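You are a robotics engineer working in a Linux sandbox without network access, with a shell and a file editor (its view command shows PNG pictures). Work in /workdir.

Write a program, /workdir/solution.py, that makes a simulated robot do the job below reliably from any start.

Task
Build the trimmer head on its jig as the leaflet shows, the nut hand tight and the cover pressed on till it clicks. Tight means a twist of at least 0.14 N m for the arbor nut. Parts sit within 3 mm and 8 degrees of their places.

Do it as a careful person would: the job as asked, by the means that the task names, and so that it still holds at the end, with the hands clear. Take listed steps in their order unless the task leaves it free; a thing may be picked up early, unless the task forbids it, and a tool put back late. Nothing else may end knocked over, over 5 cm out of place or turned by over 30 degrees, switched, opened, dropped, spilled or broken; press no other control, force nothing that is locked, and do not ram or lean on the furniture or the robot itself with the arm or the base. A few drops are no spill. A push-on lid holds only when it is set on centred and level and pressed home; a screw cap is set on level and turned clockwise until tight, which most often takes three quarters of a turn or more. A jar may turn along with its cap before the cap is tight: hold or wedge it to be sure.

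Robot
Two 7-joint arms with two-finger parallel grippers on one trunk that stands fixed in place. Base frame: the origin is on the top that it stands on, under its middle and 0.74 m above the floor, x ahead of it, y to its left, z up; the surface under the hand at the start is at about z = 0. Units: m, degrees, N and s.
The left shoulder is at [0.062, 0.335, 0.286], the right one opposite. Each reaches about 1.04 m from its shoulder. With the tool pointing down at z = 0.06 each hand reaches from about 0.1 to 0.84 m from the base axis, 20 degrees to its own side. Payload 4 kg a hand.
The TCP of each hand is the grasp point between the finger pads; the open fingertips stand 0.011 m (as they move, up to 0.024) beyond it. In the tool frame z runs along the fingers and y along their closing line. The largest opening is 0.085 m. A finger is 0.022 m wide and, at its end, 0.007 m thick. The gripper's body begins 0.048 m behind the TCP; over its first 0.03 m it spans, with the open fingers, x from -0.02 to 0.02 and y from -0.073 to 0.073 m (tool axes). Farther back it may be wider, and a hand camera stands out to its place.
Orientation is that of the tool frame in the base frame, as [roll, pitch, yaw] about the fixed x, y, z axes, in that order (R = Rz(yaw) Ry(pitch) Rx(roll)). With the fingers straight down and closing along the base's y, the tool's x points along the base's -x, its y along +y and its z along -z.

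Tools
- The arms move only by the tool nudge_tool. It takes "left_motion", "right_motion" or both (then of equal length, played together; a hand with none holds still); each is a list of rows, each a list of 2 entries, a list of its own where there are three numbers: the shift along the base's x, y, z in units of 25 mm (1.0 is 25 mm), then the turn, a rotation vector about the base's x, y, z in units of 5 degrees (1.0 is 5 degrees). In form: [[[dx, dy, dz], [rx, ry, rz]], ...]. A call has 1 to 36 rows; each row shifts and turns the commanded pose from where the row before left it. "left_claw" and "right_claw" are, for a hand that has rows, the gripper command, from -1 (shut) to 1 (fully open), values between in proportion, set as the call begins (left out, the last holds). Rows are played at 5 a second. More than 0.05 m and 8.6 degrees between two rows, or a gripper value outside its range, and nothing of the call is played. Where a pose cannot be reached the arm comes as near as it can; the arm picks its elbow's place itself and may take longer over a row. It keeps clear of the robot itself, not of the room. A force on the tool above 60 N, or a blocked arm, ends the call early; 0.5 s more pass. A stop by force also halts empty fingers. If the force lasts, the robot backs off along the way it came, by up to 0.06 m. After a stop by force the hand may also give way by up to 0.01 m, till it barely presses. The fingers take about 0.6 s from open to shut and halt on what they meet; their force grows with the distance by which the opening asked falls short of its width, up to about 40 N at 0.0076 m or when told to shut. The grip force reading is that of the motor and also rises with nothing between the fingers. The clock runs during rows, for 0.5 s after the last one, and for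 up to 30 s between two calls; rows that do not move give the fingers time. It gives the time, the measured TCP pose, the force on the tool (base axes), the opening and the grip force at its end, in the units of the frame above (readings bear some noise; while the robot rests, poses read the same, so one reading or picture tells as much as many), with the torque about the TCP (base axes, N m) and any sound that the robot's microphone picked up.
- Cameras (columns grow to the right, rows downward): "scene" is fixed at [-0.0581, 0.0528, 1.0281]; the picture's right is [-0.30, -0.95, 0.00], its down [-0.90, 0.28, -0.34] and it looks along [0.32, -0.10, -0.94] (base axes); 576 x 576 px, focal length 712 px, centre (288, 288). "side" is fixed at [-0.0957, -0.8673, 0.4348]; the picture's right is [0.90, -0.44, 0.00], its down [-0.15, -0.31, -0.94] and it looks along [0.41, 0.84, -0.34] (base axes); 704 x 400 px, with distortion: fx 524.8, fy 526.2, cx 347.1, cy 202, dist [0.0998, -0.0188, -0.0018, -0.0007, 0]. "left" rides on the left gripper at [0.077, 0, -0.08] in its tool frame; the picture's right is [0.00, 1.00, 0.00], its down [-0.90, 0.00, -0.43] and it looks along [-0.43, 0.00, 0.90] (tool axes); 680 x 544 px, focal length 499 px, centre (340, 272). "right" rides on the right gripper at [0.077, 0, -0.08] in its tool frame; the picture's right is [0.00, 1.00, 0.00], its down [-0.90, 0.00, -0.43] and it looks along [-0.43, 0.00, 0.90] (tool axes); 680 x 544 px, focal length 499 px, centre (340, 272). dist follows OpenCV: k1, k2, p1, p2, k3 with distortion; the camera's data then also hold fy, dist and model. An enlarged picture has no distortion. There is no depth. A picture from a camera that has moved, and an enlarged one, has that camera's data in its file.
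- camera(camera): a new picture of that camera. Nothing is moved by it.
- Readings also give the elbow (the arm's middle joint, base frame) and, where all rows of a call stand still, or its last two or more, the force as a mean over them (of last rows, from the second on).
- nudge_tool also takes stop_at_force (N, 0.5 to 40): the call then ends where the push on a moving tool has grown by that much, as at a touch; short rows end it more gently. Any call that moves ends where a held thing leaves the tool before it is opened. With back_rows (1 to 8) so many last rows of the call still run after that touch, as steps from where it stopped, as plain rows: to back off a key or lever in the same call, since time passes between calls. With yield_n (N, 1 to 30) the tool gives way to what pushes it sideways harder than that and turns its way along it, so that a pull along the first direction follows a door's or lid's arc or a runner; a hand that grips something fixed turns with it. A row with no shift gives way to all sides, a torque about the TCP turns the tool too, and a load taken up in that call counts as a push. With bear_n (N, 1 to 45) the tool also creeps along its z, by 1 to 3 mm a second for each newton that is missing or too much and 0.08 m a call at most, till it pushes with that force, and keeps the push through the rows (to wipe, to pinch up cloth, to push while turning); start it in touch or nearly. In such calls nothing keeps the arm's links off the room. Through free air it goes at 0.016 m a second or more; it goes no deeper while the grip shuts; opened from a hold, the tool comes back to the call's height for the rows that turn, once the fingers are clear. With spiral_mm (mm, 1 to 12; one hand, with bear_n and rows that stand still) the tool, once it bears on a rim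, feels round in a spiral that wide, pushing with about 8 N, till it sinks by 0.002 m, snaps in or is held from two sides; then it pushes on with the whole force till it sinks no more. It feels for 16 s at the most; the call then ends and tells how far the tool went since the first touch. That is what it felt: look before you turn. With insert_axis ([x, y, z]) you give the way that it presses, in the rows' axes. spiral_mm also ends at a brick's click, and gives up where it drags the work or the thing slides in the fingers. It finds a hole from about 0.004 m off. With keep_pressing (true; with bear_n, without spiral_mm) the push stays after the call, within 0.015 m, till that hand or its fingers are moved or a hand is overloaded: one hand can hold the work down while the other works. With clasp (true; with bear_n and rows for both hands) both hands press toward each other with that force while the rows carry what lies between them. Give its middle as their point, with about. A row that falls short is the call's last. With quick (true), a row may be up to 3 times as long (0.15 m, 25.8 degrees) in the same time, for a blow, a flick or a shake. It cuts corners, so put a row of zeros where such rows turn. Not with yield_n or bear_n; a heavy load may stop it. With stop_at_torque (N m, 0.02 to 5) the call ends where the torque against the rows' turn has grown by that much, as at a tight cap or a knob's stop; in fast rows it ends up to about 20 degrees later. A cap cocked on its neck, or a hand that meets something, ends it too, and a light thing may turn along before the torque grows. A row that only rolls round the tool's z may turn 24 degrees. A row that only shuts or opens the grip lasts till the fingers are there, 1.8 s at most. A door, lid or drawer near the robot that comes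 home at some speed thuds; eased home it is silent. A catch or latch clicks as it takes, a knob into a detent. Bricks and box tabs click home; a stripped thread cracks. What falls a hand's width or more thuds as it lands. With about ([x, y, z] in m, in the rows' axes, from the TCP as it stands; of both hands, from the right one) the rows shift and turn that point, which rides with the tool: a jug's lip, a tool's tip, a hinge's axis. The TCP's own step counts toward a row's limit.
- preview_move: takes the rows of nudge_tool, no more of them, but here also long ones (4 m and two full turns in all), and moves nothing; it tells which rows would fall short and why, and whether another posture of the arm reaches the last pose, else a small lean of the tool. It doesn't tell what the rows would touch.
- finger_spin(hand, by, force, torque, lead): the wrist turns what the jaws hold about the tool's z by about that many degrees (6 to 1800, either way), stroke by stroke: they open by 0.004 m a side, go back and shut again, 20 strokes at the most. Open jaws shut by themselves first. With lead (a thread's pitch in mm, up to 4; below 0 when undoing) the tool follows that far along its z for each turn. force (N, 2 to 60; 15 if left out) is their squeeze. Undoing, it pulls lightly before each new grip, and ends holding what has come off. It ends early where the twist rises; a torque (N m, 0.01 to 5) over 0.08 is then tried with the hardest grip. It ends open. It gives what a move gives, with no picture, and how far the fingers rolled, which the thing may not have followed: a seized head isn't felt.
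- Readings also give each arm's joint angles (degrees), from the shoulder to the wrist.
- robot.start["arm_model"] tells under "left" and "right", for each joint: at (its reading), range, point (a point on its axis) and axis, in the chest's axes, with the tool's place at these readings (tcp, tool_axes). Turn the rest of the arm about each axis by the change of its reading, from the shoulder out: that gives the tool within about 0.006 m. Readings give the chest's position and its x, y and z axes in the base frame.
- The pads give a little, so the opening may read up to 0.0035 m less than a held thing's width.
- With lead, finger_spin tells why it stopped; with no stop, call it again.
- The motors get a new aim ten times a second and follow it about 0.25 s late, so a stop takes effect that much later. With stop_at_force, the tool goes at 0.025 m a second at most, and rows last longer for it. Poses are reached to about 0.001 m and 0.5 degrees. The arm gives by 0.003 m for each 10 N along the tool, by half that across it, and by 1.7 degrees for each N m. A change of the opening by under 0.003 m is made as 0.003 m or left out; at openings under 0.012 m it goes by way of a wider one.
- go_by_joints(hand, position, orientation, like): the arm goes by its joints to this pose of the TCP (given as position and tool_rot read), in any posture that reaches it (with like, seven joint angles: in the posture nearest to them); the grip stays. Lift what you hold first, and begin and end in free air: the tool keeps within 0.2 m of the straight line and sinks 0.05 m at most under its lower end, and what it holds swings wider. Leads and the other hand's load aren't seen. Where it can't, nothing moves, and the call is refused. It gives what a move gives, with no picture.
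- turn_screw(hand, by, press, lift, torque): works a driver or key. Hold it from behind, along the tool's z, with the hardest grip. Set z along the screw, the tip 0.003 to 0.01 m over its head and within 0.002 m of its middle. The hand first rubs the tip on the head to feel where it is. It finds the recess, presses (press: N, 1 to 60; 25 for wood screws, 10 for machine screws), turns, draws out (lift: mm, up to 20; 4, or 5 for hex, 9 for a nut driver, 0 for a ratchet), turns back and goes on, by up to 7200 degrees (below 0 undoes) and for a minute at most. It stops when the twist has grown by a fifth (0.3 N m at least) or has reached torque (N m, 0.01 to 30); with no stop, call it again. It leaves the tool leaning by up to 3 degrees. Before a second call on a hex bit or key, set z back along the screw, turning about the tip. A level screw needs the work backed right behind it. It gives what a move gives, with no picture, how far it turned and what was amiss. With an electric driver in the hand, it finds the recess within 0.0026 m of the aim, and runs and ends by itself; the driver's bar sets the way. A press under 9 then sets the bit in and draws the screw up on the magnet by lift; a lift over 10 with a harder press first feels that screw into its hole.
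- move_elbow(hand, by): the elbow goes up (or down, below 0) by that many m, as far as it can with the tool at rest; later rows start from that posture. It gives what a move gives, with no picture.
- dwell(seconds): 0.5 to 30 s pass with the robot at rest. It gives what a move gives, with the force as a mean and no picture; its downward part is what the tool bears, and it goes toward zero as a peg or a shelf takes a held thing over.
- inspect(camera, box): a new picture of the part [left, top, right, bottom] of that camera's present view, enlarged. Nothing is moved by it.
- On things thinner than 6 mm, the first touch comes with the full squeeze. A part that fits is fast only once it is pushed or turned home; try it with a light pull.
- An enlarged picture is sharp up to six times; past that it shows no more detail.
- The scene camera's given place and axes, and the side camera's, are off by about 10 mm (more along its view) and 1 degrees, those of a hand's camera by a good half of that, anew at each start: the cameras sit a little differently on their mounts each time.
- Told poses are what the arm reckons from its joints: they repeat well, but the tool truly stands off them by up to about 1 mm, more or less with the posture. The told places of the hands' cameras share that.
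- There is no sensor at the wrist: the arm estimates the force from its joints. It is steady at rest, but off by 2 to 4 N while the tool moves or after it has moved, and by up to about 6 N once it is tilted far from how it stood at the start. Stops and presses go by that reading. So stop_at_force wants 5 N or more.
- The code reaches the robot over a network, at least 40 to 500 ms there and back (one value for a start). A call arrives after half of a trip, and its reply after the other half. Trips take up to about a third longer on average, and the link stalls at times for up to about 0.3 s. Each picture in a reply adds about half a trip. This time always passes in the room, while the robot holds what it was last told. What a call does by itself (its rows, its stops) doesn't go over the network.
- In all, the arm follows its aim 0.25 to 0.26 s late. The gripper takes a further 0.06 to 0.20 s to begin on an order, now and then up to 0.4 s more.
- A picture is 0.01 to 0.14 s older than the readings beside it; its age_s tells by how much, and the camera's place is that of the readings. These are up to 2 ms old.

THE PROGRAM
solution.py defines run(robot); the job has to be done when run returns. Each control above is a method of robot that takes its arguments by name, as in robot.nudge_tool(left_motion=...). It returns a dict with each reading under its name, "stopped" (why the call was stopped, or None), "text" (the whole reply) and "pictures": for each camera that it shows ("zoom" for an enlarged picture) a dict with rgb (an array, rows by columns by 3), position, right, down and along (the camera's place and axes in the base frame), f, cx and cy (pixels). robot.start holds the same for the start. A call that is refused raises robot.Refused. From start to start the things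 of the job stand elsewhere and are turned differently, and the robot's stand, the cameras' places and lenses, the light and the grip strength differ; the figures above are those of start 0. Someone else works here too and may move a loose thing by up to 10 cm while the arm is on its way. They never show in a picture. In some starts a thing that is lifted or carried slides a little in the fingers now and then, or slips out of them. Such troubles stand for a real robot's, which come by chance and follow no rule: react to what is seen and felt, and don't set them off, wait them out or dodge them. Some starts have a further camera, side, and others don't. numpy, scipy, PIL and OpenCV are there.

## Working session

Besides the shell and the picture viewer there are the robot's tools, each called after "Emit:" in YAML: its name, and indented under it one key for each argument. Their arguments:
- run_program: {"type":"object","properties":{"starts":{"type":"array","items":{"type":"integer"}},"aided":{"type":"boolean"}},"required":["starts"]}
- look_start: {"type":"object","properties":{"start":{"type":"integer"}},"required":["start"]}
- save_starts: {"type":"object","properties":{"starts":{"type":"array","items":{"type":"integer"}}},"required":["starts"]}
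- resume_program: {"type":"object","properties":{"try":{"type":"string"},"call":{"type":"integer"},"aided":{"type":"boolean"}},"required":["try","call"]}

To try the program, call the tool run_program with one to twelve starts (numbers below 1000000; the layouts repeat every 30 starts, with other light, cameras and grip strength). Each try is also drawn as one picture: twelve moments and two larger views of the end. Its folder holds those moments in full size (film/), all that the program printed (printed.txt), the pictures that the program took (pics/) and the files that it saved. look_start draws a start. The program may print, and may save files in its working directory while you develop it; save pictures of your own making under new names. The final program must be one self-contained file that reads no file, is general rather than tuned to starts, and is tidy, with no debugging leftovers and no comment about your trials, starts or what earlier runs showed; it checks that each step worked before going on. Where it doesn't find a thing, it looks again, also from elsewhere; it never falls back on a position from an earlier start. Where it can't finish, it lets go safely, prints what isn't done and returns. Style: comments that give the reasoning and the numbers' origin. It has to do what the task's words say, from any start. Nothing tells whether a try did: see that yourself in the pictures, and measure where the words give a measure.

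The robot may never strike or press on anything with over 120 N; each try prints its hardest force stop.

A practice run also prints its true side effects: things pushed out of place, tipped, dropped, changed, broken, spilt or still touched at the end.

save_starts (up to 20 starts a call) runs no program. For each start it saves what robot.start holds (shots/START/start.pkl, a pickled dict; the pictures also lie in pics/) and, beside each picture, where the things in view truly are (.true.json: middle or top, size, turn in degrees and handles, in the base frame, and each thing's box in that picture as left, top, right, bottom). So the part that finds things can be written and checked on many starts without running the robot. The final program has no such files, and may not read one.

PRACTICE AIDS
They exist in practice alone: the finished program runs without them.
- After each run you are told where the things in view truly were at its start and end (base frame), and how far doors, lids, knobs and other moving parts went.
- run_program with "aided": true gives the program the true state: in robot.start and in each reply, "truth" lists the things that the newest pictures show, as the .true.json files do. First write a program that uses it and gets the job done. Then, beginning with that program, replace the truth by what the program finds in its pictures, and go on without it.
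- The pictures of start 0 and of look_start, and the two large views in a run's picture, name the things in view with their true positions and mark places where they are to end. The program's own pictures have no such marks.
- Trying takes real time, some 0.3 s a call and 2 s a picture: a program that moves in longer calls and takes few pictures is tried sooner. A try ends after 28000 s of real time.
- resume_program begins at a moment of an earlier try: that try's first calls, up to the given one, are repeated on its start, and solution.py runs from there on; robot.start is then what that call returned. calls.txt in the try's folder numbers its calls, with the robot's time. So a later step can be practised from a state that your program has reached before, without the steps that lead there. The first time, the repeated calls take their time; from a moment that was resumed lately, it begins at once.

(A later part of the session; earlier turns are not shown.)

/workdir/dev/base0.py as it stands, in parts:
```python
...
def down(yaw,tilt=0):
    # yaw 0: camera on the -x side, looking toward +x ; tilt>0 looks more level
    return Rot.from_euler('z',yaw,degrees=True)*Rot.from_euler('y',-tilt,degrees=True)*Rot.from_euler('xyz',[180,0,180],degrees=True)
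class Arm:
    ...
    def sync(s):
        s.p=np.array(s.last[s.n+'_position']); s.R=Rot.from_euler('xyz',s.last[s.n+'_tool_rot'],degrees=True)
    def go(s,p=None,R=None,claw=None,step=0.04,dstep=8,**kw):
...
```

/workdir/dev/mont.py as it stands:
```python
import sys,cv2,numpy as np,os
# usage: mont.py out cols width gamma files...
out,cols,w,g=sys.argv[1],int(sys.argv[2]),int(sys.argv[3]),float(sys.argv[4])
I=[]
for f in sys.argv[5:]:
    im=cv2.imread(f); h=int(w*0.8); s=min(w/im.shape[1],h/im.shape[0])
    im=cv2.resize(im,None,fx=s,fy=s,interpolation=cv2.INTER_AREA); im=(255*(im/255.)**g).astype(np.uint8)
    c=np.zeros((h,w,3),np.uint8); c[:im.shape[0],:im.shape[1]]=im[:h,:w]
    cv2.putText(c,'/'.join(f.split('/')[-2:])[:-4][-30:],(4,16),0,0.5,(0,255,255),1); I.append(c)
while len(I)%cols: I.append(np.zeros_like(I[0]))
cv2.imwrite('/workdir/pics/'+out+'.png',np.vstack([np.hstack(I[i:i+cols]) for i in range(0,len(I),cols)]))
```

Emit:
run_program:
  starts: [0]
  aided: true

```text
start 0: the program ran to its end; ended at 76 s after 71 calls; force stops 0; side effects: none; picture: runs/004_start0/film.png
truly, at the start (base frame, m): head housing middle [0.246, 0.149, 0.018], turned 158.0 degrees; line eyelet middle [0.215, -0.301, 0.008], turned 174.0 degrees; line eyelet middle [0.383, 0.088, 0.008], turned 132.0 degrees; head spring middle [0.143, 0.293, 0.012], turned -135.0 degrees; wound spool middle [0.376, -0.212, 0.018], turned 178.0 degrees; bump knob middle [0.018, -0.218, 0.014], turned 175.0 degrees; arbor nut middle [0.217, -0.06, 0.008], turned -58.0 degrees; head cover middle [0.334, -0.405, 0.01], turned -83.0 degrees; leaflet middle [0.606, -0.108, 0.133], turned -91.0 degrees
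truly, at the end (base frame, m): head housing middle [0.246, 0.149, 0.018], turned 158.0 degrees; line eyelet middle [0.215, -0.301, 0.008], turned 174.0 degrees; line eyelet middle [0.383, 0.088, 0.008], turned 132.0 degrees; head spring middle [0.143, 0.293, 0.012], turned -135.0 degrees; wound spool middle [0.376, -0.212, 0.018], turned 178.0 degrees; bump knob middle [0.018, -0.218, 0.014], turned 175.0 degrees; arbor nut middle [0.217, -0.06, 0.008], turned -58.0 degrees; head cover middle [0.334, -0.405, 0.01], turned -83.0 degrees
 0.3] w 0.0853 None t 30.6
left -> [0.307  0.0171 0.127 ] at [0.3232, 0.0459, 0.1331] [179.7, 40.1, 89.5] F [-0.5, -1.1, -0.2] w 0.0853 None t 33.6
left -> [0.307  0.0171 0.227 ] at [0.3235, 0.0462, 0.234] [179.6, 40.0, 89.4] F [-0.2, -0.6, -0.5] w 0.0853 None t 35.2
left -> [0.1344 0.293  0.1126] at [0.2117, 0.2238, 0.16] [170.3, 7.1, 29.8] F [0.1, -1.5, 1.3] w 0.0853 None t 38.4
left -> [0.2176 0.293  0.106 ] at [0.2949, 0.2243, 0.1524] [-165.1, 40.4, 40.1] F [0.4, -0.2, 0.1] w 0.0853 None t 40.4
left -> [0.2176 0.293  0.206 ] at [0.2951, 0.2237, 0.2533] [-165.3, 40.0, 40.0] F [0.4, 0.4, -0.3] w 0.0853 None t 42.0
left -> [0.35 0.35 0.3 ] at [0.4275, 0.2797, 0.3475] [175.6, 15.8, 120.4] F [0.3, -0.3, -0.5] w 0.0853 None t 45.0
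right -> [ 0.4112 -0.212   0.1127] at [0.4106, -0.2127, 0.1132] [-179.8, -25.6, 179.7] F [0.6, 1.7, 0.0] w 0.0853 None t 48.3
right -> [ 0.3175 -0.3134  0.11  ] at [0.3297, -0.3017, 0.1116] [175.6, 32.5, -128.9] F [0.3, -0.8, -1.0] w 0.0853 None t 52.1
right -> [ 0.3175 -0.3134  0.21  ] at [0.33, -0.3019, 0.2113] [175.7, 32.5, -128.9] F [0.6, 0.6, -1.5] w 0.0853 None t 53.7
right -> [ 0.334  -0.3698  0.1047] at [0.3462, -0.3586, 0.1061] [-175.0, -32.3, -99.0] F [-0.5, 1.7, -0.2] w 0.0853 None t 56.1
right -> [ 0.334  -0.5402  0.1104] at [0.3453, -0.4123, 0.1073] [-178.1, -11.5, -98.0] F [0.1, 0.4, -2.0] w 0.0853 None t 58.0
right -> [ 0.334  -0.5402  0.2104] at [0.3447, -0.4105, 0.1301] [-178.0, -11.9, -98.0] F [-0.7, 1.2, -2.3] w 0.0853 None t 59.2
right -> [ 0.2667 -0.1147  0.1265] at [0.2963, -0.0646, 0.0537] [-162.9, -33.1, -169.3] F [1.8, -3.5, 3.2] w 0.0853 stopped in row 11 (right hand): the arm was blocked (hand on something outside); the commanded pose is now the measured one t 62.3
right -> [ 0.2963 -0.0646  0.1537] at [0.2958, -0.0646, 0.154] [-163.1, -32.9, -169.2] F [-0.2, 0.6, -1.4] w 0.0853 None t 64.1
right -> [ 0.217  -0.0248  0.0727] at [0.2166, -0.0241, 0.0725] [180.0, -25.6, -89.7] F [-0.1, -0.1, 0.0] w 0.0853 None t 66.7
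right -> [ 0.217  -0.1425  0.0951] at [0.2177, -0.1044, 0.0885] [179.7, 15.8, -90.0] F [1.4, 0.3, -1.2] w 0.0853 None t 69.8
right -> [ 0.217  -0.1425  0.1951] at [0.2183, -0.1047, 0.1885] [-180.0, 15.9, -90.0] F [0.2, 0.2, -1.2] w 0.0853 None t 71.4
right -> [ 0.1253 -0.179   0.1756] at [0.1432, -0.1339, 0.1728] [-177.4, 3.5, -3.4] F [1.7, 0.6, -1.6] w 0.0853 None t 74.4
right -> [ 0.1253 -0.179   0.2756] at [0.1422, -0.1346, 0.1952] [-177.3, 3.5, -3.5] F [0.7, 0.2, -2.2] w 0.0853 None t 75.6
```

```bash
cd /workdir && head -16 runs/004_start0/printed.txt; cd runs/004_start0; python3 ../../dev/mont.py a 3 640 0.6 hous?.png eye?.png jig0.png jig1.png;  python3 ../../dev/mont.py b 3 640 0.6 jig2.png spring?.png spool?.png cover0.png nut?.png knob0.png
```

```text
right -> [ 0.35 -0.35  0.36] at [0.3502, -0.3497, 0.3606] [179.8, 0.1, 180.0] F [-0.1, 0.2, -0.5] w 0.0853 None t 2.9
left -> [0.2812 0.149  0.1127] at [0.2807, 0.1499, 0.112] [-179.9, -25.8, 180.0] F [0.9, -0.2, 0.3] w 0.0853 None t 5.0
left -> [0.2415 0.1568 0.1186] at [0.2412, 0.1578, 0.1183] [179.9, 0.1, 119.9] F [0.1, -1.2, -0.2] w 0.0853 None t 7.8
left -> [0.2765 0.2329 0.1372] at [0.2764, 0.2337, 0.1376] [179.8, 25.2, 70.1] F [-0.8, -1.4, 0.1] w 0.0853 None t 11.0
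left -> [0.2765 0.2329 0.2372] at [0.2762, 0.234, 0.2374] [179.8, 24.9, 70.0] F [0.4, -0.3, -0.6] w 0.0853 None t 12.8
left -> [0.4065 0.0619 0.0727] at [0.4063, 0.0623, 0.0725] [-179.8, -25.8, 131.9] F [0.7, 0.0, -0.4] w 0.0853 None t 15.4
left -> [0.3441 0.1312 0.0906] at [0.3485, 0.1275, 0.0904] [179.9, 26.4, 131.7] F [0.2, -0.9, 0.3] w 0.0853 None t 18.0
left -> [0.4384 0.1379 0.102 ] at [0.4436, 0.1347, 0.1003] [179.9, 26.7, 41.9] F [-0.1, -0.6, -0.3] w 0.0853 None t 23.0
left -> [0.3828 0.0841 0.0815] at [0.3885, 0.0813, 0.0807] [179.7, -3.5, 87.1] F [0.9, 0.4, -0.4] w 0.0853 None t 25.4
left -> [0.3828 0.0841 0.1815] at [0.3875, 0.0806, 0.1802] [179.8, -3.4, 86.9] F [-0.7, 0.3, -0.8] w 0.0853 None t 27.0
left -> [ 0.307  -0.1352  0.1297] at [0.3234, -0.1064, 0.1356] [-179.7, -25.2, 89.4] F [0.5, 1.0, 0.5] w 0.0853 None t 28.8
left -> [ 0.307  -0.091   0.1356] at [0.3228, -0.0618, 0.1422] [-179.9, 0.2, 89.6] F [-0.2, -1.2, 0.3] w 0.0853 None t 30.6
left -> [0.307  0.0171 0.127 ] at [0.3232, 0.0459, 0.1331] [179.7, 40.1, 89.5] F [-0.5, -1.1, -0.2] w 0.0853 None t 33.6
left -> [0.307  0.0171 0.227 ] at [0.3235, 0.0462, 0.234] [179.6, 40.0, 89.4] F [-0.2, -0.6, -0.5] w 0.0853 None t 35.2
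left -> [0.1344 0.293  0.1126] at [0.2117, 0.2238, 0.16] [170.3, 7.1, 29.8] F [0.1, -1.5, 1.3] w 0.0853 None t 38.4
left -> [0.2176 0.293  0.106 ] at [0.2949, 0.2243, 0.1524] [-165.1, 40.4, 40.1] F [0.4, -0.2, 0.1] w 0.0853 None t 40.4
```

View /workdir/pics/a.png

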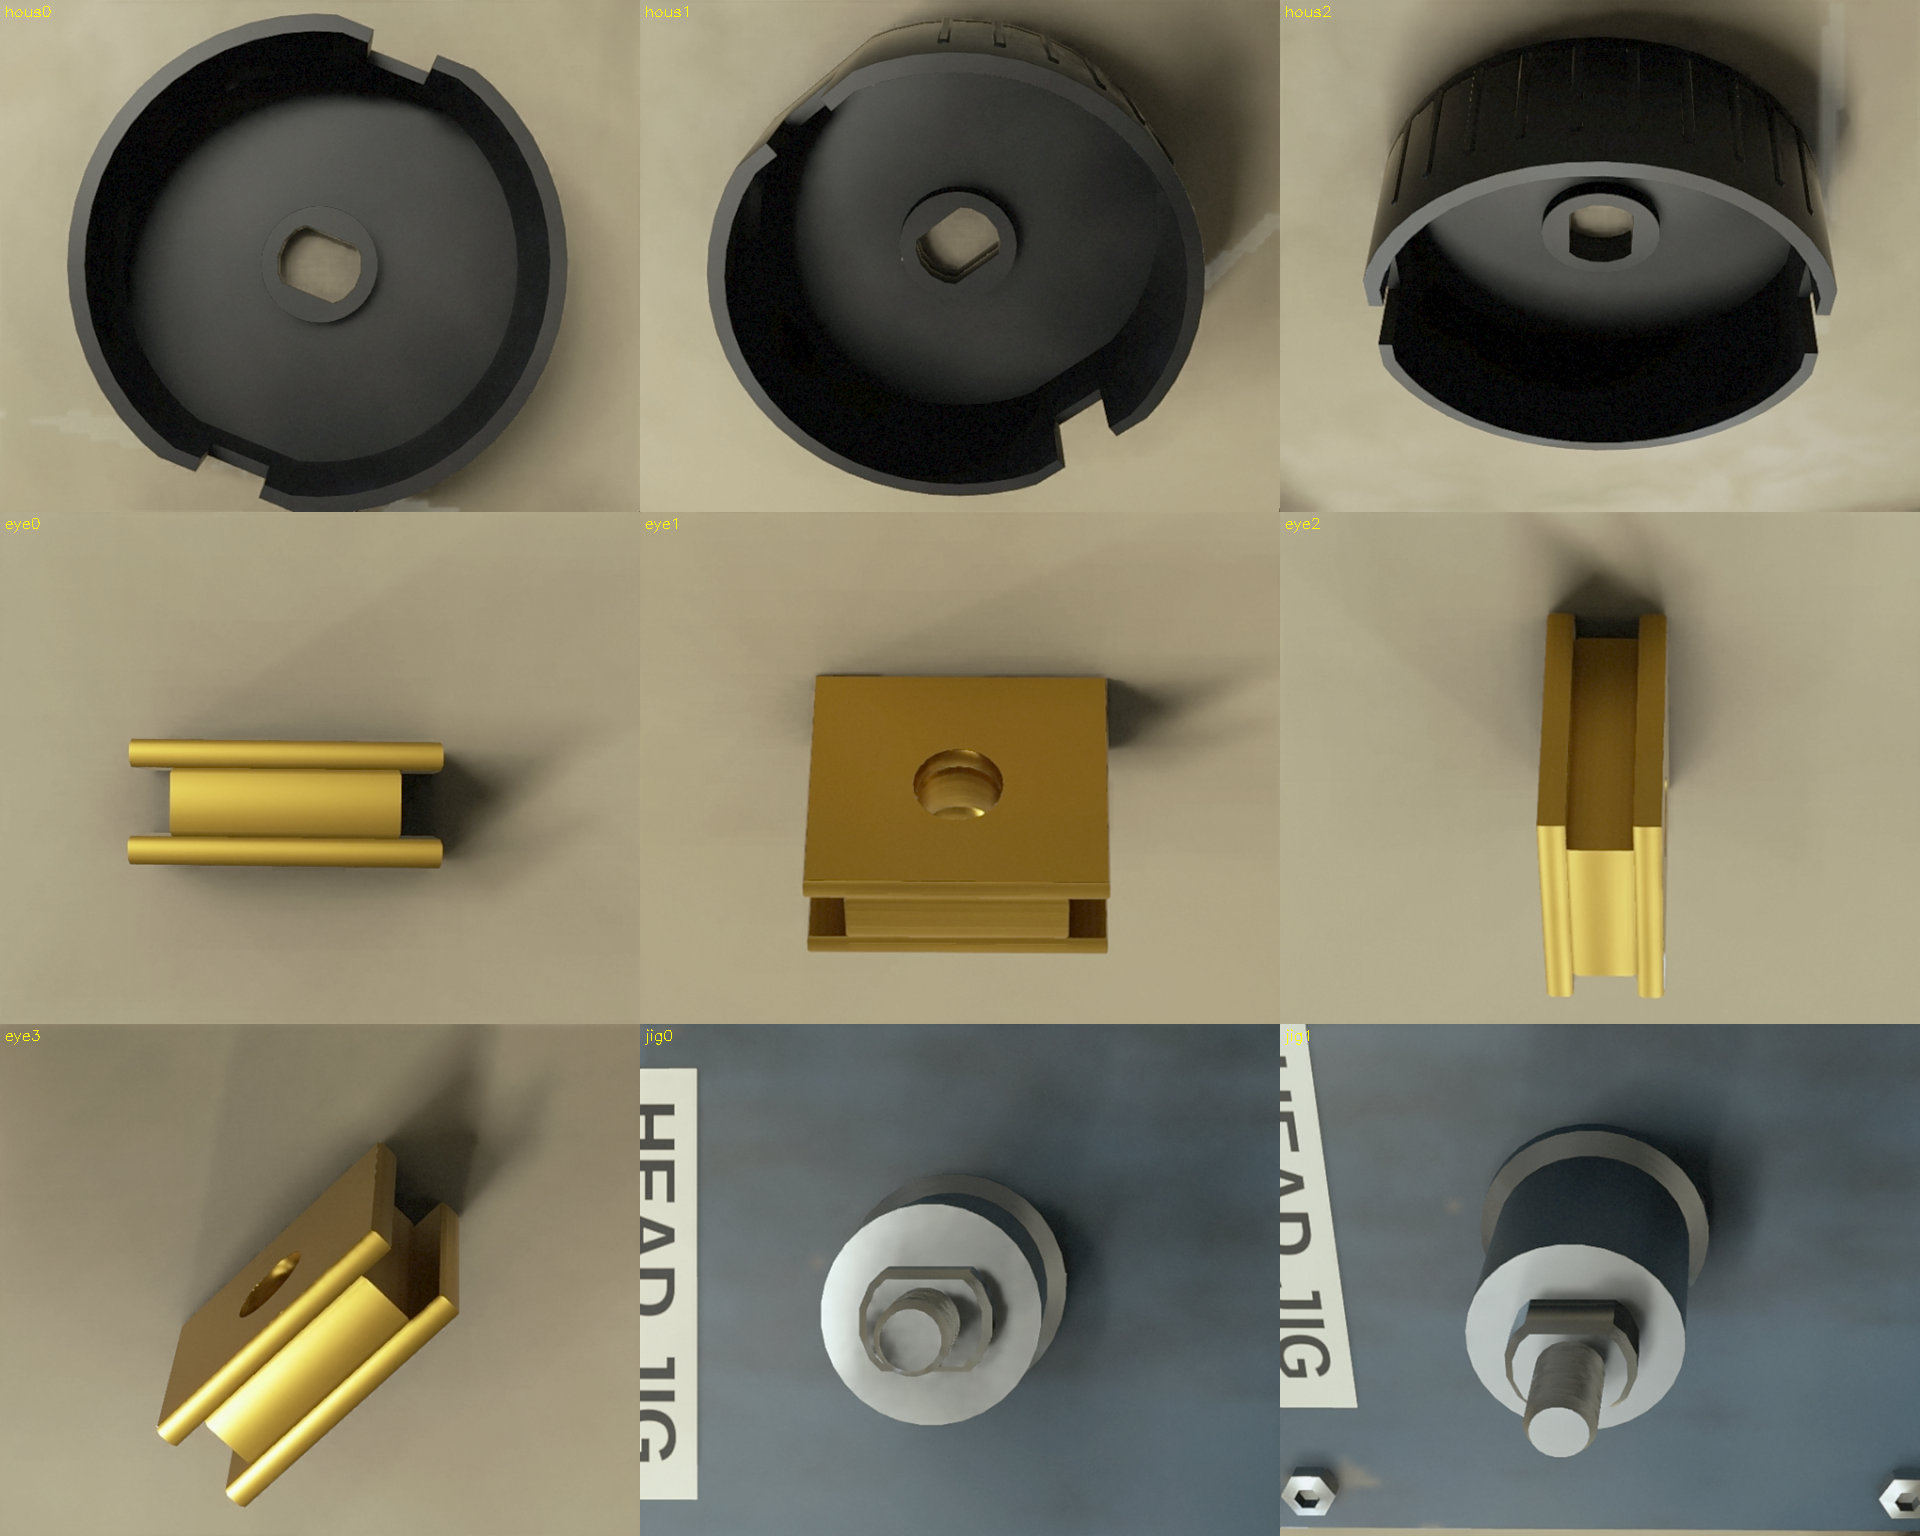

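View /workdir/pics/b.png

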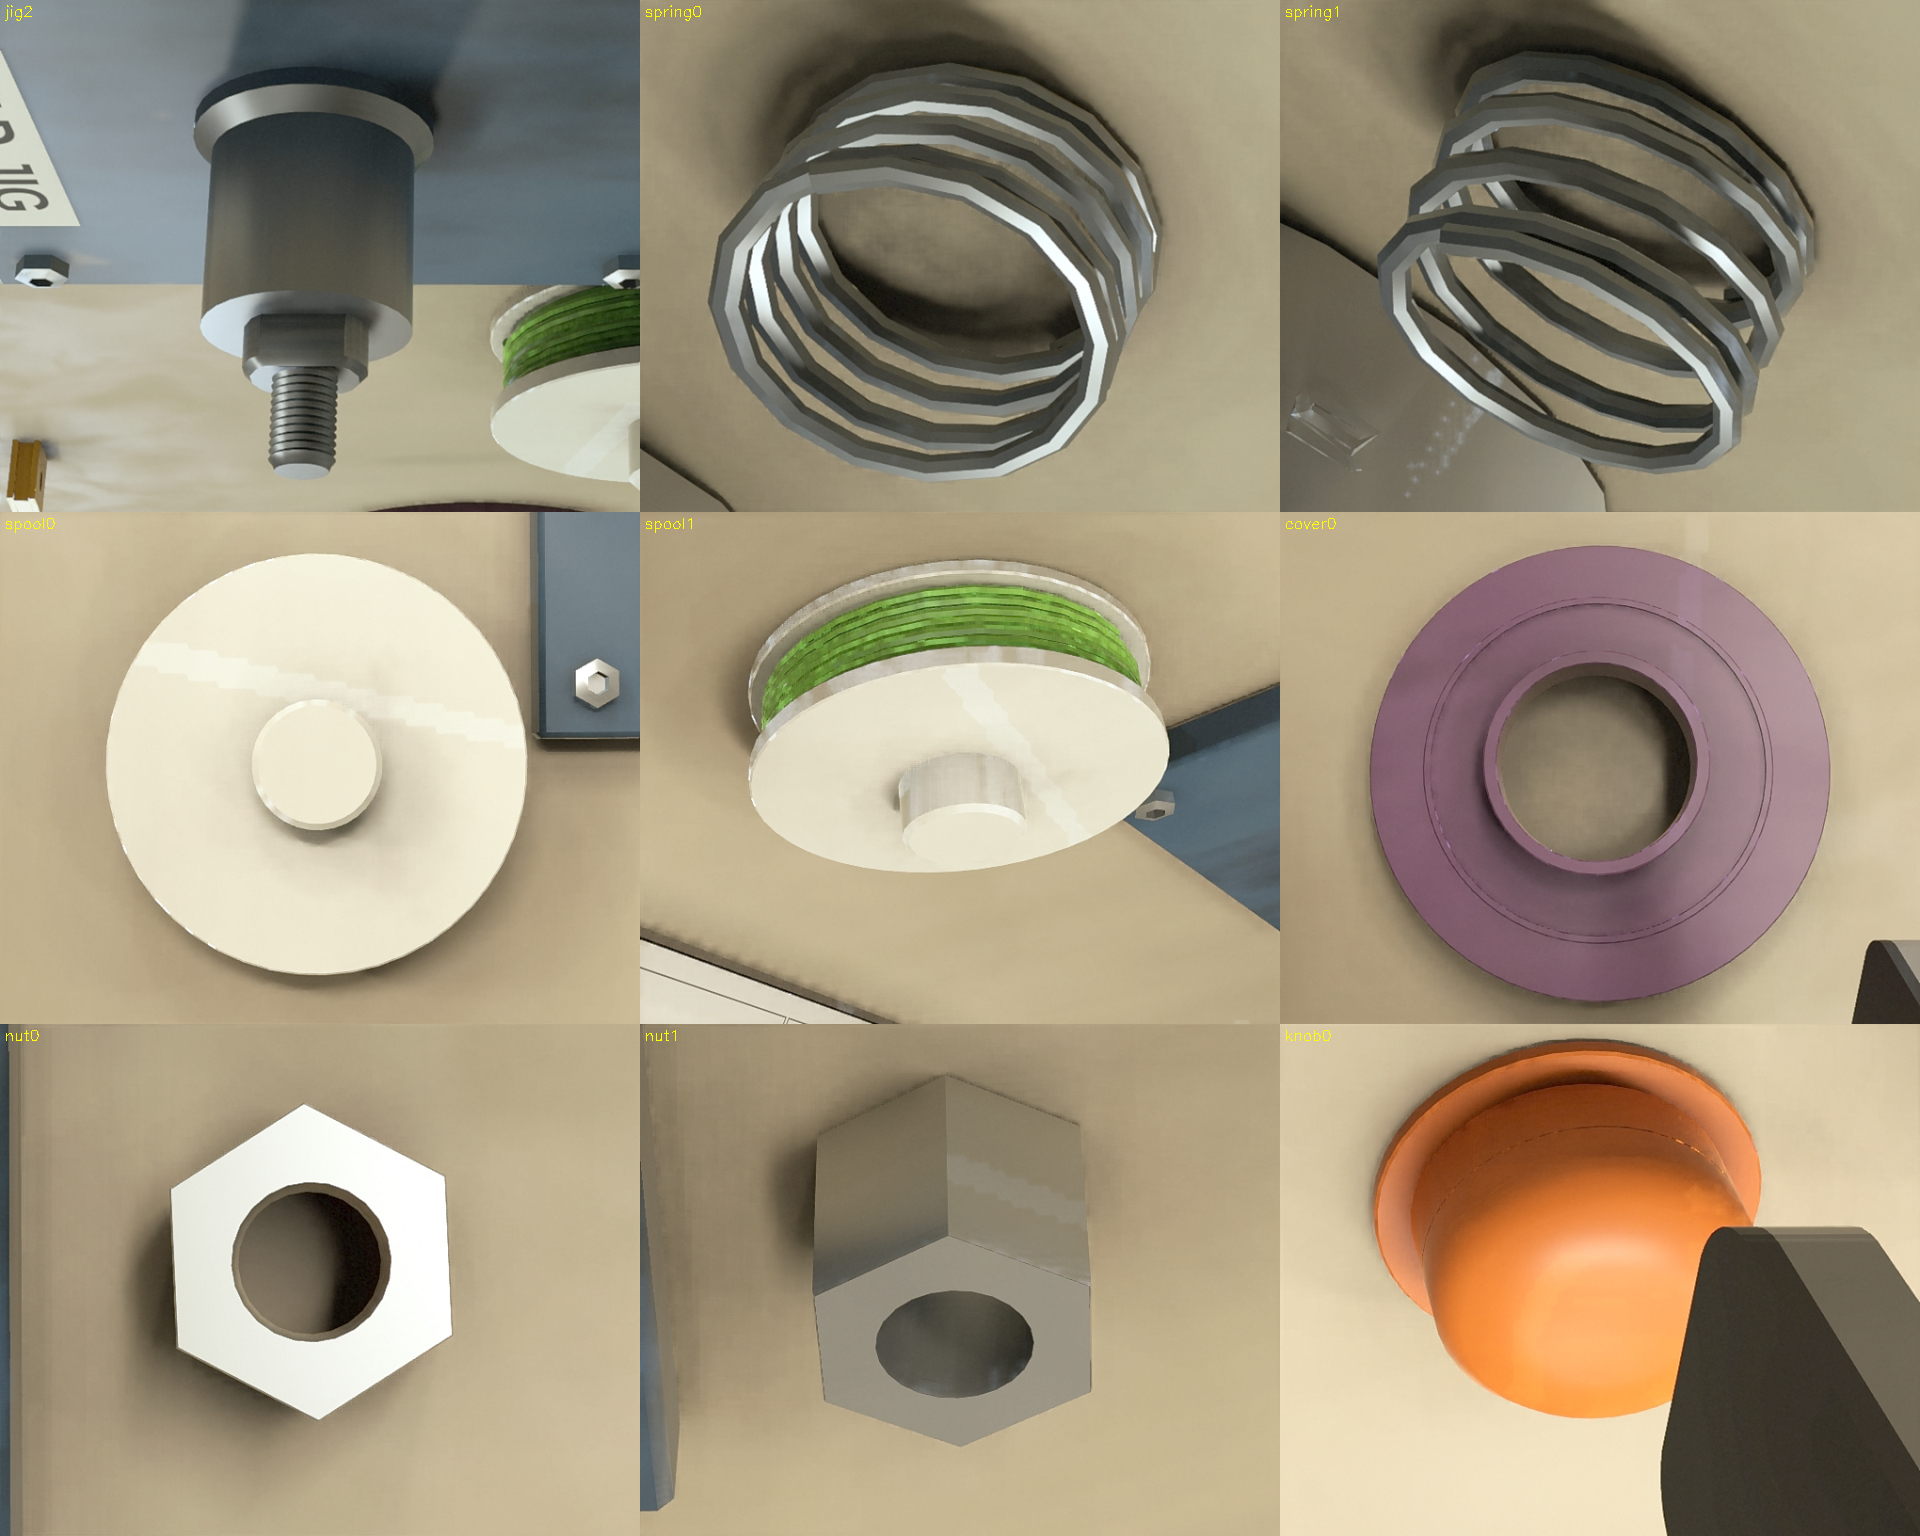

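```bash
cd /workdir && python3 - <<'E'
import pickle, numpy as np
from scipy.spatial.transform import Rotation as Rot
np.set_printoptions(precision=4,suppress=True,linewidth=200)
for s in range(0,30,3):
    d=pickle.load(open(f'/workdir/shots/{s}/start.pkl','rb'))
    for h in ('left','right'):
        p=d['pictures'][h]; R=Rot.from_euler('xyz',d[h+'_tool_rot'],degrees=True)
        print(s,h,p['rgb'].shape,p['f'],p['cx'],p.get('dist'),R.inv().apply(p['position']-d[h+'_position']),R.inv().apply(p['along']),R.inv().apply(p['right']),np.round(d[h+'_joint angles']).astype(int))
    print('   scene',d['pictures']['scene'].get('dist'))
E
cat > dev/e3.py <<'E'
def run(robot):
    L=Arm(robot,'left');R=Arm(robot,'right')
    def pv(A,p,Rn):
        d=np.array(p)-A.p; rv=(Rn*A.R.inv()).as_rotvec(degrees=True)
        t=time.time()
        r=robot.preview_move(**{A.n+'_motion':[[list(d/0.025),list(rv/5)]]})
        print('PV',A.n,p,{k:v for k,v in r.items() if k not in('truth','text')},round(time.time()-t,2))
    pv(L,[0.3,0.1,0.1],down(-90))
    pv(L,[0.3,0.1,0.1],down(90))
    pv(L,[0.143,0.293,0.02],down(-90))
    pv(R,[0.018,-0.218,0.02],down(90))
    def gj(A,p,Rn,like=None):
        t=time.time()
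        try:
            kw={} if like is None else {'like':like}
            r=robot.go_by_joints(hand=A.n,position=list(p),orientation=list(Rn.as_euler('xyz',degrees=True)),**kw)
            A.last=r;A.sync()
            print('GJ',A.n,p,{k:v for k,v in r.items() if k not in('truth','text') and not k.startswith(('chest','left' if A.n=='right' else 'right'))},round(time.time()-t,2))
        except robot.Refused as e: print('REF',A.n,p,e)
    gj(R,[0.3,-0.6,0.3],down(120))
    gj(L,[0.3,0.0,0.25],down(150))
    pv(L,[0.018,-0.218,0.02],down(150))
    gj(L,[0.018,-0.218,0.15],down(150))
    robot.camera(camera='scene');robot.camera(camera='side');robot.camera(camera='left')
    for y in range(0,360,45): pv(L,[0.018,-0.218,0.02],down(y))
    r=L.go([0.018,-0.05,0.15]); print(r['text'])
    robot.camera(camera='scene');robot.camera(camera='side');robot.camera(camera='left')
E
cat dev/base0.py dev/e3.py > solution.py
```

```text
0 left (544, 680, 3) 498.8 340.0 None [ 0.0749  0.0002 -0.0806] [-0.4305  0.0007  0.9027] [ 0.0005  1.     -0.0006] [ 18   9 -21  86   3  85 140]
0 right (544, 680, 3) 498.8 340.0 None [ 0.0774 -0.0016 -0.0784] [-0.4292  0.0014  0.9033] [ 0.0009  1.     -0.0012] [-22  19 -60  86  16  85 142]
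   scene None
3 left (544, 680, 3) 498.8 340.0 None [ 0.0749  0.0003 -0.0806] [-0.4298 -0.0002  0.903 ] [-0.0009  1.     -0.0002] [ 16  36 -25  61  14  86 142]
3 right (544, 680, 3) 498.8 340.0 None [ 0.0775 -0.0016 -0.0785] [-0.4305  0.0001  0.9026] [-0.0006  1.     -0.0004] [  26   30   58   79  -25   85 -150]
   scene None
6 left (544, 680, 3) 498.8 340.0 None [ 0.0752  0.0001 -0.0807] [-0.4284  0.001   0.9036] [-0.0007  1.     -0.0013] [  8  24 -34  82  13  78 138]
6 right (544, 680, 3) 498.8 340.0 None [ 0.0773 -0.0014 -0.0787] [-0.4278  0.0003  0.9039] [-0.0005  1.     -0.0006] [-44  35 -85  89  35  88 139]
   scene None
9 left (544, 680, 3) 498.8 340.0 None [ 0.0751  0.0003 -0.0808] [-0.428  -0.002   0.9038] [-0.0005  1.      0.0019] [  15   18   29   80   -9   85 -166]
9 right (544, 680, 3) 498.8 340.0 None [ 0.0774 -0.0018 -0.0787] [-0.429  -0.0005  0.9034] [-0.001   1.      0.0002] [ 34  16 -11  88   3  77 136]
   scene None
12 left (544, 680, 3) 498.8 340.0 None [ 0.0748  0.0002 -0.081 ] [-0.4303  0.0007  0.9027] [-0.0005  1.     -0.001 ] [  24   25   54   85  -20   80 -149]
12 right (544, 680, 3) 498.8 340.0 None [ 0.0775 -0.0018 -0.0784] [-0.4302  0.0001  0.9027] [-0.0007  1.     -0.0004] [ 34  15 -10  83   2  82 136]
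   scene None
15 left (544, 680, 3) 498.8 340.0 None [ 0.075   0.     -0.0807] [-0.4287 -0.      0.9034] [-0.0018  1.     -0.0009] [ -1  15 -32  86   8  81 149]
15 right (544, 680, 3) 498.8 340.0 None [ 0.0774 -0.0019 -0.0785] [-0.4296  0.0008  0.903 ] [-0.0004  1.     -0.0012] [-33  33 -73  85  32  85 140]
   scene None
18 left (544, 680, 3) 498.8 340.0 None [ 0.075   0.0003 -0.081 ] [-0.433  -0.0011  0.9014] [-0.0001  1.      0.0011] [-16  28 -49  81  21  81 147]
18 right (544, 680, 3) 498.8 340.0 None [ 0.0776 -0.0018 -0.0784] [-0.4336  0.      0.9012] [0.0006 1.     0.0002] [ -1  20 -38  88  12  77 142]
   scene None
21 left (544, 680, 3) 498.8 340.0 None [ 0.0749  0.0002 -0.0809] [-0.4299  0.0006  0.9029] [ 0.0008  1.     -0.0003] [  1  15 -31  80   8  87 148]
21 right (544, 680, 3) 498.8 340.0 None [ 0.0772 -0.0018 -0.0784] [-0.4306  0.0012  0.9026] [ 0.0007  1.     -0.0011] [-11  14 -40  93   9  77 150]
   scene None
24 left (544, 680, 3) 498.8 340.0 None [ 0.0751 -0.     -0.0809] [-0.4308 -0.0004  0.9025] [0.0004 1.     0.0006] [  28   19   51   94  -15   74 -155]
24 right (544, 680, 3) 498.8 340.0 None [ 0.0772 -0.002  -0.0787] [-0.4302  0.0001  0.9028] [-0.0004  1.     -0.0003] [ 25  12 -17  86   3  83 138]
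   scene None
27 left (544, 680, 3) 498.8 340.0 None [ 0.075  -0.0003 -0.0809] [-0.4299  0.0006  0.9029] [0.0018 1.     0.0002] [  3  16 -30  84   8  82 147]
27 right (544, 680, 3) 498.8 340.0 None [ 0.0774 -0.0017 -0.0787] [-0.4301 -0.0003  0.9028] [0.001  1.     0.0008] [ -7  21 -44  91  15  74 141]
   scene None
```

Emit:
run_program:
  starts: [0]
  aided: true

```text
start 0: the program ran to its end; ended at 22 s after 23 calls; force stops 0; side effects: none; picture: runs/005_start0/film.png
truly, at the start (base frame, m): head housing middle [0.246, 0.149, 0.018], turned 158.0 degrees; line eyelet middle [0.215, -0.301, 0.008], turned 174.0 degrees; line eyelet middle [0.383, 0.088, 0.008], turned 132.0 degrees; head spring middle [0.143, 0.293, 0.012], turned -135.0 degrees; wound spool middle [0.376, -0.212, 0.018], turned 178.0 degrees; bump knob middle [0.018, -0.218, 0.014], turned 175.0 degrees; arbor nut middle [0.217, -0.06, 0.008], turned -58.0 degrees; head cover middle [0.334, -0.405, 0.01], turned -83.0 degrees; leaflet middle [0.606, -0.108, 0.133], turned -91.0 degrees
truly, at the end (base frame, m): head housing middle [0.246, 0.149, 0.018], turned 158.0 degrees; line eyelet middle [0.215, -0.301, 0.008], turned 174.0 degrees; line eyelet middle [0.383, 0.088, 0.008], turned 132.0 degrees; head spring middle [0.143, 0.293, 0.012], turned -135.0 degrees; wound spool middle [0.376, -0.212, 0.018], turned 178.0 degrees; bump knob middle [0.018, -0.218, 0.014], turned 175.0 degrees; arbor nut middle [0.217, -0.06, 0.008], turned -58.0 degrees; head cover middle [0.334, -0.405, 0.01], turned -83.0 degrees
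 and 11.0 degrees; no clear posture reaches the last pose from here; it does with the tool turned by [0.0, -15.0, 0.0] degrees about the base axes)", 'pictures': {}} 0.22
PV left [0.018, -0.218, 0.02] {'stopped': None, 'left hand would fall short': "row 1 (row 1: the arm would meet the robot's body; short by 0.043 m and 2.0 degrees; no clear posture reaches the last pose from here; it does with the tool turned by [-11.0, -11.0, 0.0] degrees about the base axes)", 'pictures': {}} 0.22
PV left [0.018, -0.218, 0.02] {'stopped': None, 'left hand would fall short': "row 1 (row 1: the arm would meet the robot's body; short by 0.023 m and 2.0 degrees; no clear posture reaches the last pose from here; it does with the tool turned by [0.0, -15.0, 0.0] degrees about the base axes)", 'pictures': {}} 0.22
PV left [0.018, -0.218, 0.02] {'stopped': None, 'left hand would fall short': "row 1 (row 1: the arm would meet the robot's body; short by 0.009 m and 2.0 degrees; no clear posture reaches the last pose from here; it does with the tool turned by [0.0, -15.0, 0.0] degrees about the base axes)", 'pictures': {}} 0.23
PV left [0.018, -0.218, 0.02] {'stopped': None, 'every row is in reach': '', 'pictures': {}} 0.22
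PV left [0.018, -0.218, 0.02] {'stopped': None, 'left hand would fall short': "row 1 (row 1: the arm would meet the robot's body; short by 0.068 m and 27.0 degrees; another posture of the arm reaches the last pose)", 'pictures': {}} 0.27
left -> [ 0.018 -0.05   0.15 ] at [0.0218, -0.0492, 0.1521] [-179.8, -0.3, -30.1] F [0.3, -0.2, 0.7] w 0.0853 None t 21.3
time_s: 21.3
left_position: [0.0218, -0.0492, 0.1521]
left_tool_rot: [-179.8, -0.3, -30.1]
left_contact_force: [0.3, -0.2, 0.7]
left_wrist_torque: [0.04, 0.06, 0.06]
left_grip_width: 0.0853
left_grip_force: 0.0
left_joint angles: [114.3, 22.1, 24.4, 112.9, -11.8, 47.5, -53.3]
left_elbow: [-0.0012, 0.181, 0.6749]
left hand out of reach, approached as far as the arm can: row 8 (row 8: the arm would meet the robot's body; short by 0.004 m and 0.0 degrees)
right_position: [0.3003, -0.5999, 0.3]
right_tool_rot: [-179.9, 0.2, -60.1]
right_contact_force: [1.4, 1.0, 1.1]
right_wrist_torque: [-0.08, 0.28, 0.19]
right_grip_width: 0.0853
right_grip_force: 0.0
right_joint angles: [-34.3, 8.3, 16.7, 99.2, -2.6, 73.1, -8.5]
right_elbow: [0.1079, -0.3703, 0.7021]
left joints allow a turn about the tool's z of: [20.0, -30.0]
chest position: [0.0, -0.0, 0.2858]
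chest axes: [[1.0, 0.0, 0.0], [0.0, 1.0, 0.0], [0.0, 0.0, 1.0]]
```

```bash
cd /workdir && head -c 5500 runs/005_start0/printed.txt; cd runs/005_start0/pics;  python3 ../../../dev/mont.py a 3 600 0.7 $(ls *.png | grep -v ^000)
```

```text
PV left [0.3, 0.1, 0.1] {'stopped': None, 'every row is in reach': '', 'pictures': {}} 0.13
PV left [0.3, 0.1, 0.1] {'stopped': None, 'every row is in reach': '', 'pictures': {}} 0.1
PV left [0.143, 0.293, 0.02] {'stopped': None, 'left hand would fall short': 'row 1 (row 1: joint 4 at its end (1 is at the shoulder); short by 0.141 m and 29.0 degrees; no clear posture reaches the last pose from here)', 'pictures': {}} 0.25
PV right [0.018, -0.218, 0.02] {'stopped': None, 'right hand would fall short': 'row 1 (row 1: joint 4 at its end (1 is at the shoulder); short by 0.195 m and 34.0 degrees; no clear posture reaches the last pose from here; it does with the tool turned by [-21.0, -21.0, 0.0] degrees about the base axes)', 'pictures': {}} 0.23
GJ right [0.3, -0.6, 0.3] {'stopped': None, 'time_s': 8.8, 'right_position': [0.3002, -0.6, 0.3], 'right_tool_rot': [-179.9, 0.2, -60.1], 'right_contact_force': [1.4, 1.0, 1.1], 'right_wrist_torque': [-0.08, 0.25, 0.18], 'right_grip_width': 0.0853, 'right_grip_force': 0.0, 'right_joint angles': [-34.3, 8.3, 16.7, 99.2, -2.6, 73.1, -8.5], 'right_elbow': [0.1079, -0.3703, 0.7021], 'pictures': {}} 3.99
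GJ left [0.3, 0.0, 0.25] {'stopped': None, 'time_s': 17.3, 'left_position': [0.2996, -0.0, 0.2494], 'left_tool_rot': [-180.0, -0.1, -30.1], 'left_contact_force': [0.0, 0.1, 0.7], 'left_wrist_torque': [-0.04, 0.12, 0.07], 'left_grip_width': 0.0853, 'left_grip_force': 0.1, 'left_joint angles': [78.7, 18.0, 33.1, 98.6, -10.6, 66.5, -12.6], 'left_elbow': [0.092, 0.2011, 0.6851], 'pictures': {}} 4.16
PV left [0.018, -0.218, 0.02] {'stopped': None, 'left hand would fall short': "row 1 (row 1: the arm would meet the robot's body; short by 0.032 m and 0.0 degrees; no clear posture reaches the last pose from here; it does with the tool turned by [-7.0, -13.0, 0.0] degrees about the base axes)", 'pictures': {}} 0.38
REF left [0.018, -0.218, 0.15] it found no way there; nothing moved
PV left [0.018, -0.218, 0.02] {'stopped': None, 'left hand would fall short': "row 1 (row 1: the arm would meet the robot's body; short by 0.022 m and 8.0 degrees; no clear posture reaches the last pose from here; it does with the tool turned by [-15.0, 0.0, 0.0] degrees about the base axes)", 'pictures': {}} 0.31
PV left [0.018, -0.218, 0.02] {'stopped': None, 'every row is in reach': '', 'pictures': {}} 0.23
PV left [0.018, -0.218, 0.02] {'stopped': None, 'left hand would fall short': "row 1 (row 1: the arm would meet the robot's body; short by 0.072 m and 11.0 degrees; no clear posture reaches the last pose from here; it does with the tool turned by [0.0, -15.0, 0.0] degrees about the base axes)", 'pictures': {}} 0.22
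PV left [0.018, -0.218, 0.02] {'stopped': None, 'left hand would fall short': "row 1 (row 1: the arm would meet the robot's body; short by 0.043 m and 2.0 degrees; no clear posture reaches the last pose from here; it does with the tool turned by [-11.0, -11.0, 0.0] degrees about the base axes)", 'pictures': {}} 0.22
PV left [0.018, -0.218, 0.02] {'stopped': None, 'left hand would fall short': "row 1 (row 1: the arm would meet the robot's body; short by 0.023 m and 2.0 degrees; no clear posture reaches the last pose from here; it does with the tool turned by [0.0, -15.0, 0.0] degrees about the base axes)", 'pictures': {}} 0.22
PV left [0.018, -0.218, 0.02] {'stopped': None, 'left hand would fall short': "row 1 (row 1: the arm would meet the robot's body; short by 0.009 m and 2.0 degrees; no clear posture reaches the last pose from here; it does with the tool turned by [0.0, -15.0, 0.0] degrees about the base axes)", 'pictures': {}} 0.23
PV left [0.018, -0.218, 0.02] {'stopped': None, 'every row is in reach': '', 'pictures': {}} 0.22
PV left [0.018, -0.218, 0.02] {'stopped': None, 'left hand would fall short': "row 1 (row 1: the arm would meet the robot's body; short by 0.068 m and 27.0 degrees; another posture of the arm reaches the last pose)", 'pictures': {}} 0.27
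left -> [ 0.018 -0.05   0.15 ] at [0.0218, -0.0492, 0.1521] [-179.8, -0.3, -30.1] F [0.3, -0.2, 0.7] w 0.0853 None t 21.3
time_s: 21.3
left_position: [0.0218, -0.0492, 0.1521]
left_tool_rot: [-179.8, -0.3, -30.1]
left_contact_force: [0.3, -0.2, 0.7]
left_wrist_torque: [0.04, 0.06, 0.06]
left_grip_width: 0.0853
left_grip_force: 0.0
left_joint angles: [114.3, 22.1, 24.4, 112.9, -11.8, 47.5, -53.3]
left_elbow: [-0.0012, 0.181, 0.6749]
left hand out of reach, approached as far as the arm can: row 8 (row 8: the arm would meet the robot's body; short by 0.004 m and 0.0 degrees)
right_position: [0.3003, -0.5999, 0.3]
right_tool_rot: [-179.9, 0.2, -60.1]
right_contact_force: [1.4, 1.0, 1.1]
right_wrist_torque: [-0.08, 0.28, 0.19]
right_grip_width: 0.0853
right_grip_force: 0.0
right_joint angles: [-34.3, 8.3, 16.7, 99.2, -2.6, 73.1, -8.5]
right_elbow: [0.1079, -0.3703, 0.7021]
left joints allow a turn about the tool's z of: [20.0, -30.0]
chest position: [0.0, -0.0, 0.2858]
chest axes: [[1.0, 0.0, 0.0], [0.0, 1.0, 0.0], [0.0, 0.0, 1.0]]
```

View /workdir/pics/a.png

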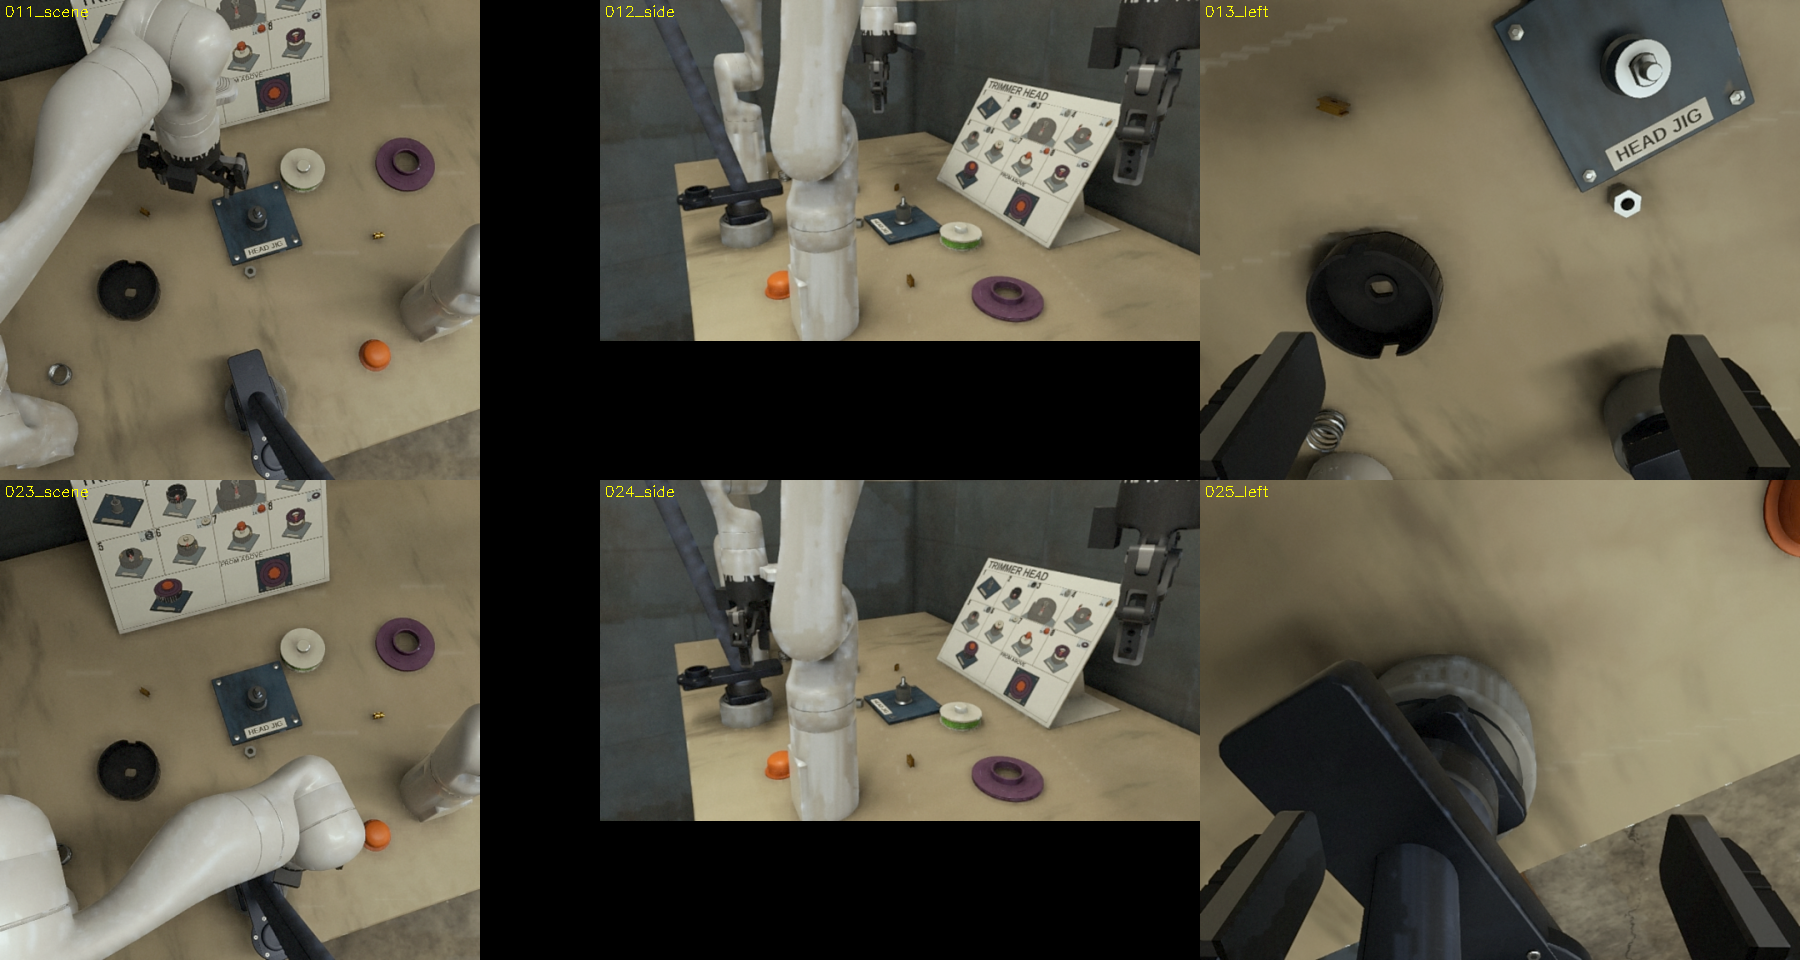

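```bash
cd /workdir && cat > dev/tri.py <<'E'
import pickle,numpy as np
np.set_printoptions(precision=1,suppress=True)
def Z(n): return pickle.load(open(f'/workdir/runs/004_start0/{n}.pkl','rb'))[1]
def ray(n,u,v):
    p=Z(n); u=(u%640)*680/640; v=(v%512)*680/640
    d=p['along']+p['right']*(u-p['cx'])/p['f']+p['down']*(v-p['cy'])/p['f']
    return p['position']*1000,d/np.linalg.norm(d)
def tri(*obs):
    A=0;b=0
    for o in obs:
        c,d=ray(*o); M=np.eye(3)-np.outer(d,d); A=A+M; b=b+M@c
    return np.linalg.solve(A,b)
def onz(n,u,v,z):
    c,d=ray(n,u,v); return c+d*(z-c[2])/d[2]
def dist(n,a,b,z): return round(np.linalg.norm(onz(n,*a,z)-onz(n,*b,z)),2)
tip=tri(('jig0',911,1339),('jig1',1558,1432),('jig2',303,471));print('tip',tip)
post=tri(('jig0',931,1314),('jig1',1575,1338),('jig2',306,328));print('post',post)
bolt=tri(('jig1',1307,1497),('jig2',41,279));print('bolt',bolt)
lab=tri(('jig0',697,1499),('jig1',1357,1408),('jig2',79,226));print('label',lab)
print('key',tri(('jig0',892,1279),('jig1',1535,1332),('jig2',271,366)))
print('postD',dist('jig0',(821,1314),(1042,1314),post[2]),'tipD',dist('jig0',(880,1339),(942,1339),tip[2]),'key',dist('jig0',(860,1320),(993,1318),post[2]+6),dist('jig0',(930,1268),(930,1372),post[2]+6))
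print('label',onz('jig0',697,1069,lab[2]),onz('jig0',697,1499,lab[2]))
a=tri(('hous0',374,30),('hous1',1116,436),('hous2',1833,315));print('slot corner',a)
print('hub',tri(('hous0',320,264),('hous1',958,247),('hous2',1601,232)))
print('hous D',dist('hous0',(68,264),(567,264),36),dist('hous0',(85,264),(550,264),36),'slot',dist('hous0',(374,30),(437,55),36),'hub',dist('hous0',(262,264),(378,264),8))
print('eye',dist('eye0',(129,752),(443,757),16),dist('eye0',(170,800),(402,804),16),dist('eye0',(280,740),(279,866),16),dist('eye0',(150,767),(149,837),16))
print('nut',dist('nut0',(174,1268),(448,1255),16),dist('nut0',(232,1262),(391,1262),16))
print('spool',tri(('spool0',317,764),('spool1',960,775)),tri(('spool0',317,764),('spool1',964,835)),dist('spool0',(106,764),(527,764),23),dist('spool0',(252,764),(382,764),34))
print('cover',dist('cover0',(1370,772),(1830,772),8),dist('cover0',(1484,768),(1703,768),19),dist('cover0',(1496,768),(1691,768),19))
E
python3 dev/tri.py; cd runs/004_start0; python3 - <<'E'
import pickle,cv2
for n in ['jig0','jig1','nut0']:
    cv2.imwrite(f'full_{n}.png',pickle.load(open(n+'.pkl','rb'))[0]['rgb'][:,:,::-1])
E
python3 ../../dev/mont.py a 2 680 0.6 full_jig0.png full_jig1.png cover1.png full_nut0.png
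```

```text
tip [ 304.  -102.8   69.1]
post [ 304.1 -103.1   45.9]
bolt [ 249.2 -159.    13.9]
label [ 259.5 -140.5   11.3]
key [299.5 -96.6  54.5]
postD 32.72 tipD 8.09 key 19.09 14.93
label [259.3 -65.4  11.3] [ 258.7 -140.4   11.3]
slot corner [259.9 164.4  83.1]
hub [246.4 148.3   9.8]
hous D 106.33 99.09 slot 14.46 hub 28.52
eye 18.67 13.79 7.49 4.16
nut 18.41 10.67
spool [ 375.3 -213.1   19.9] [ 375.5 -213.3   32.9] 80.23 23.37
cover 108.55 48.98 43.61
```

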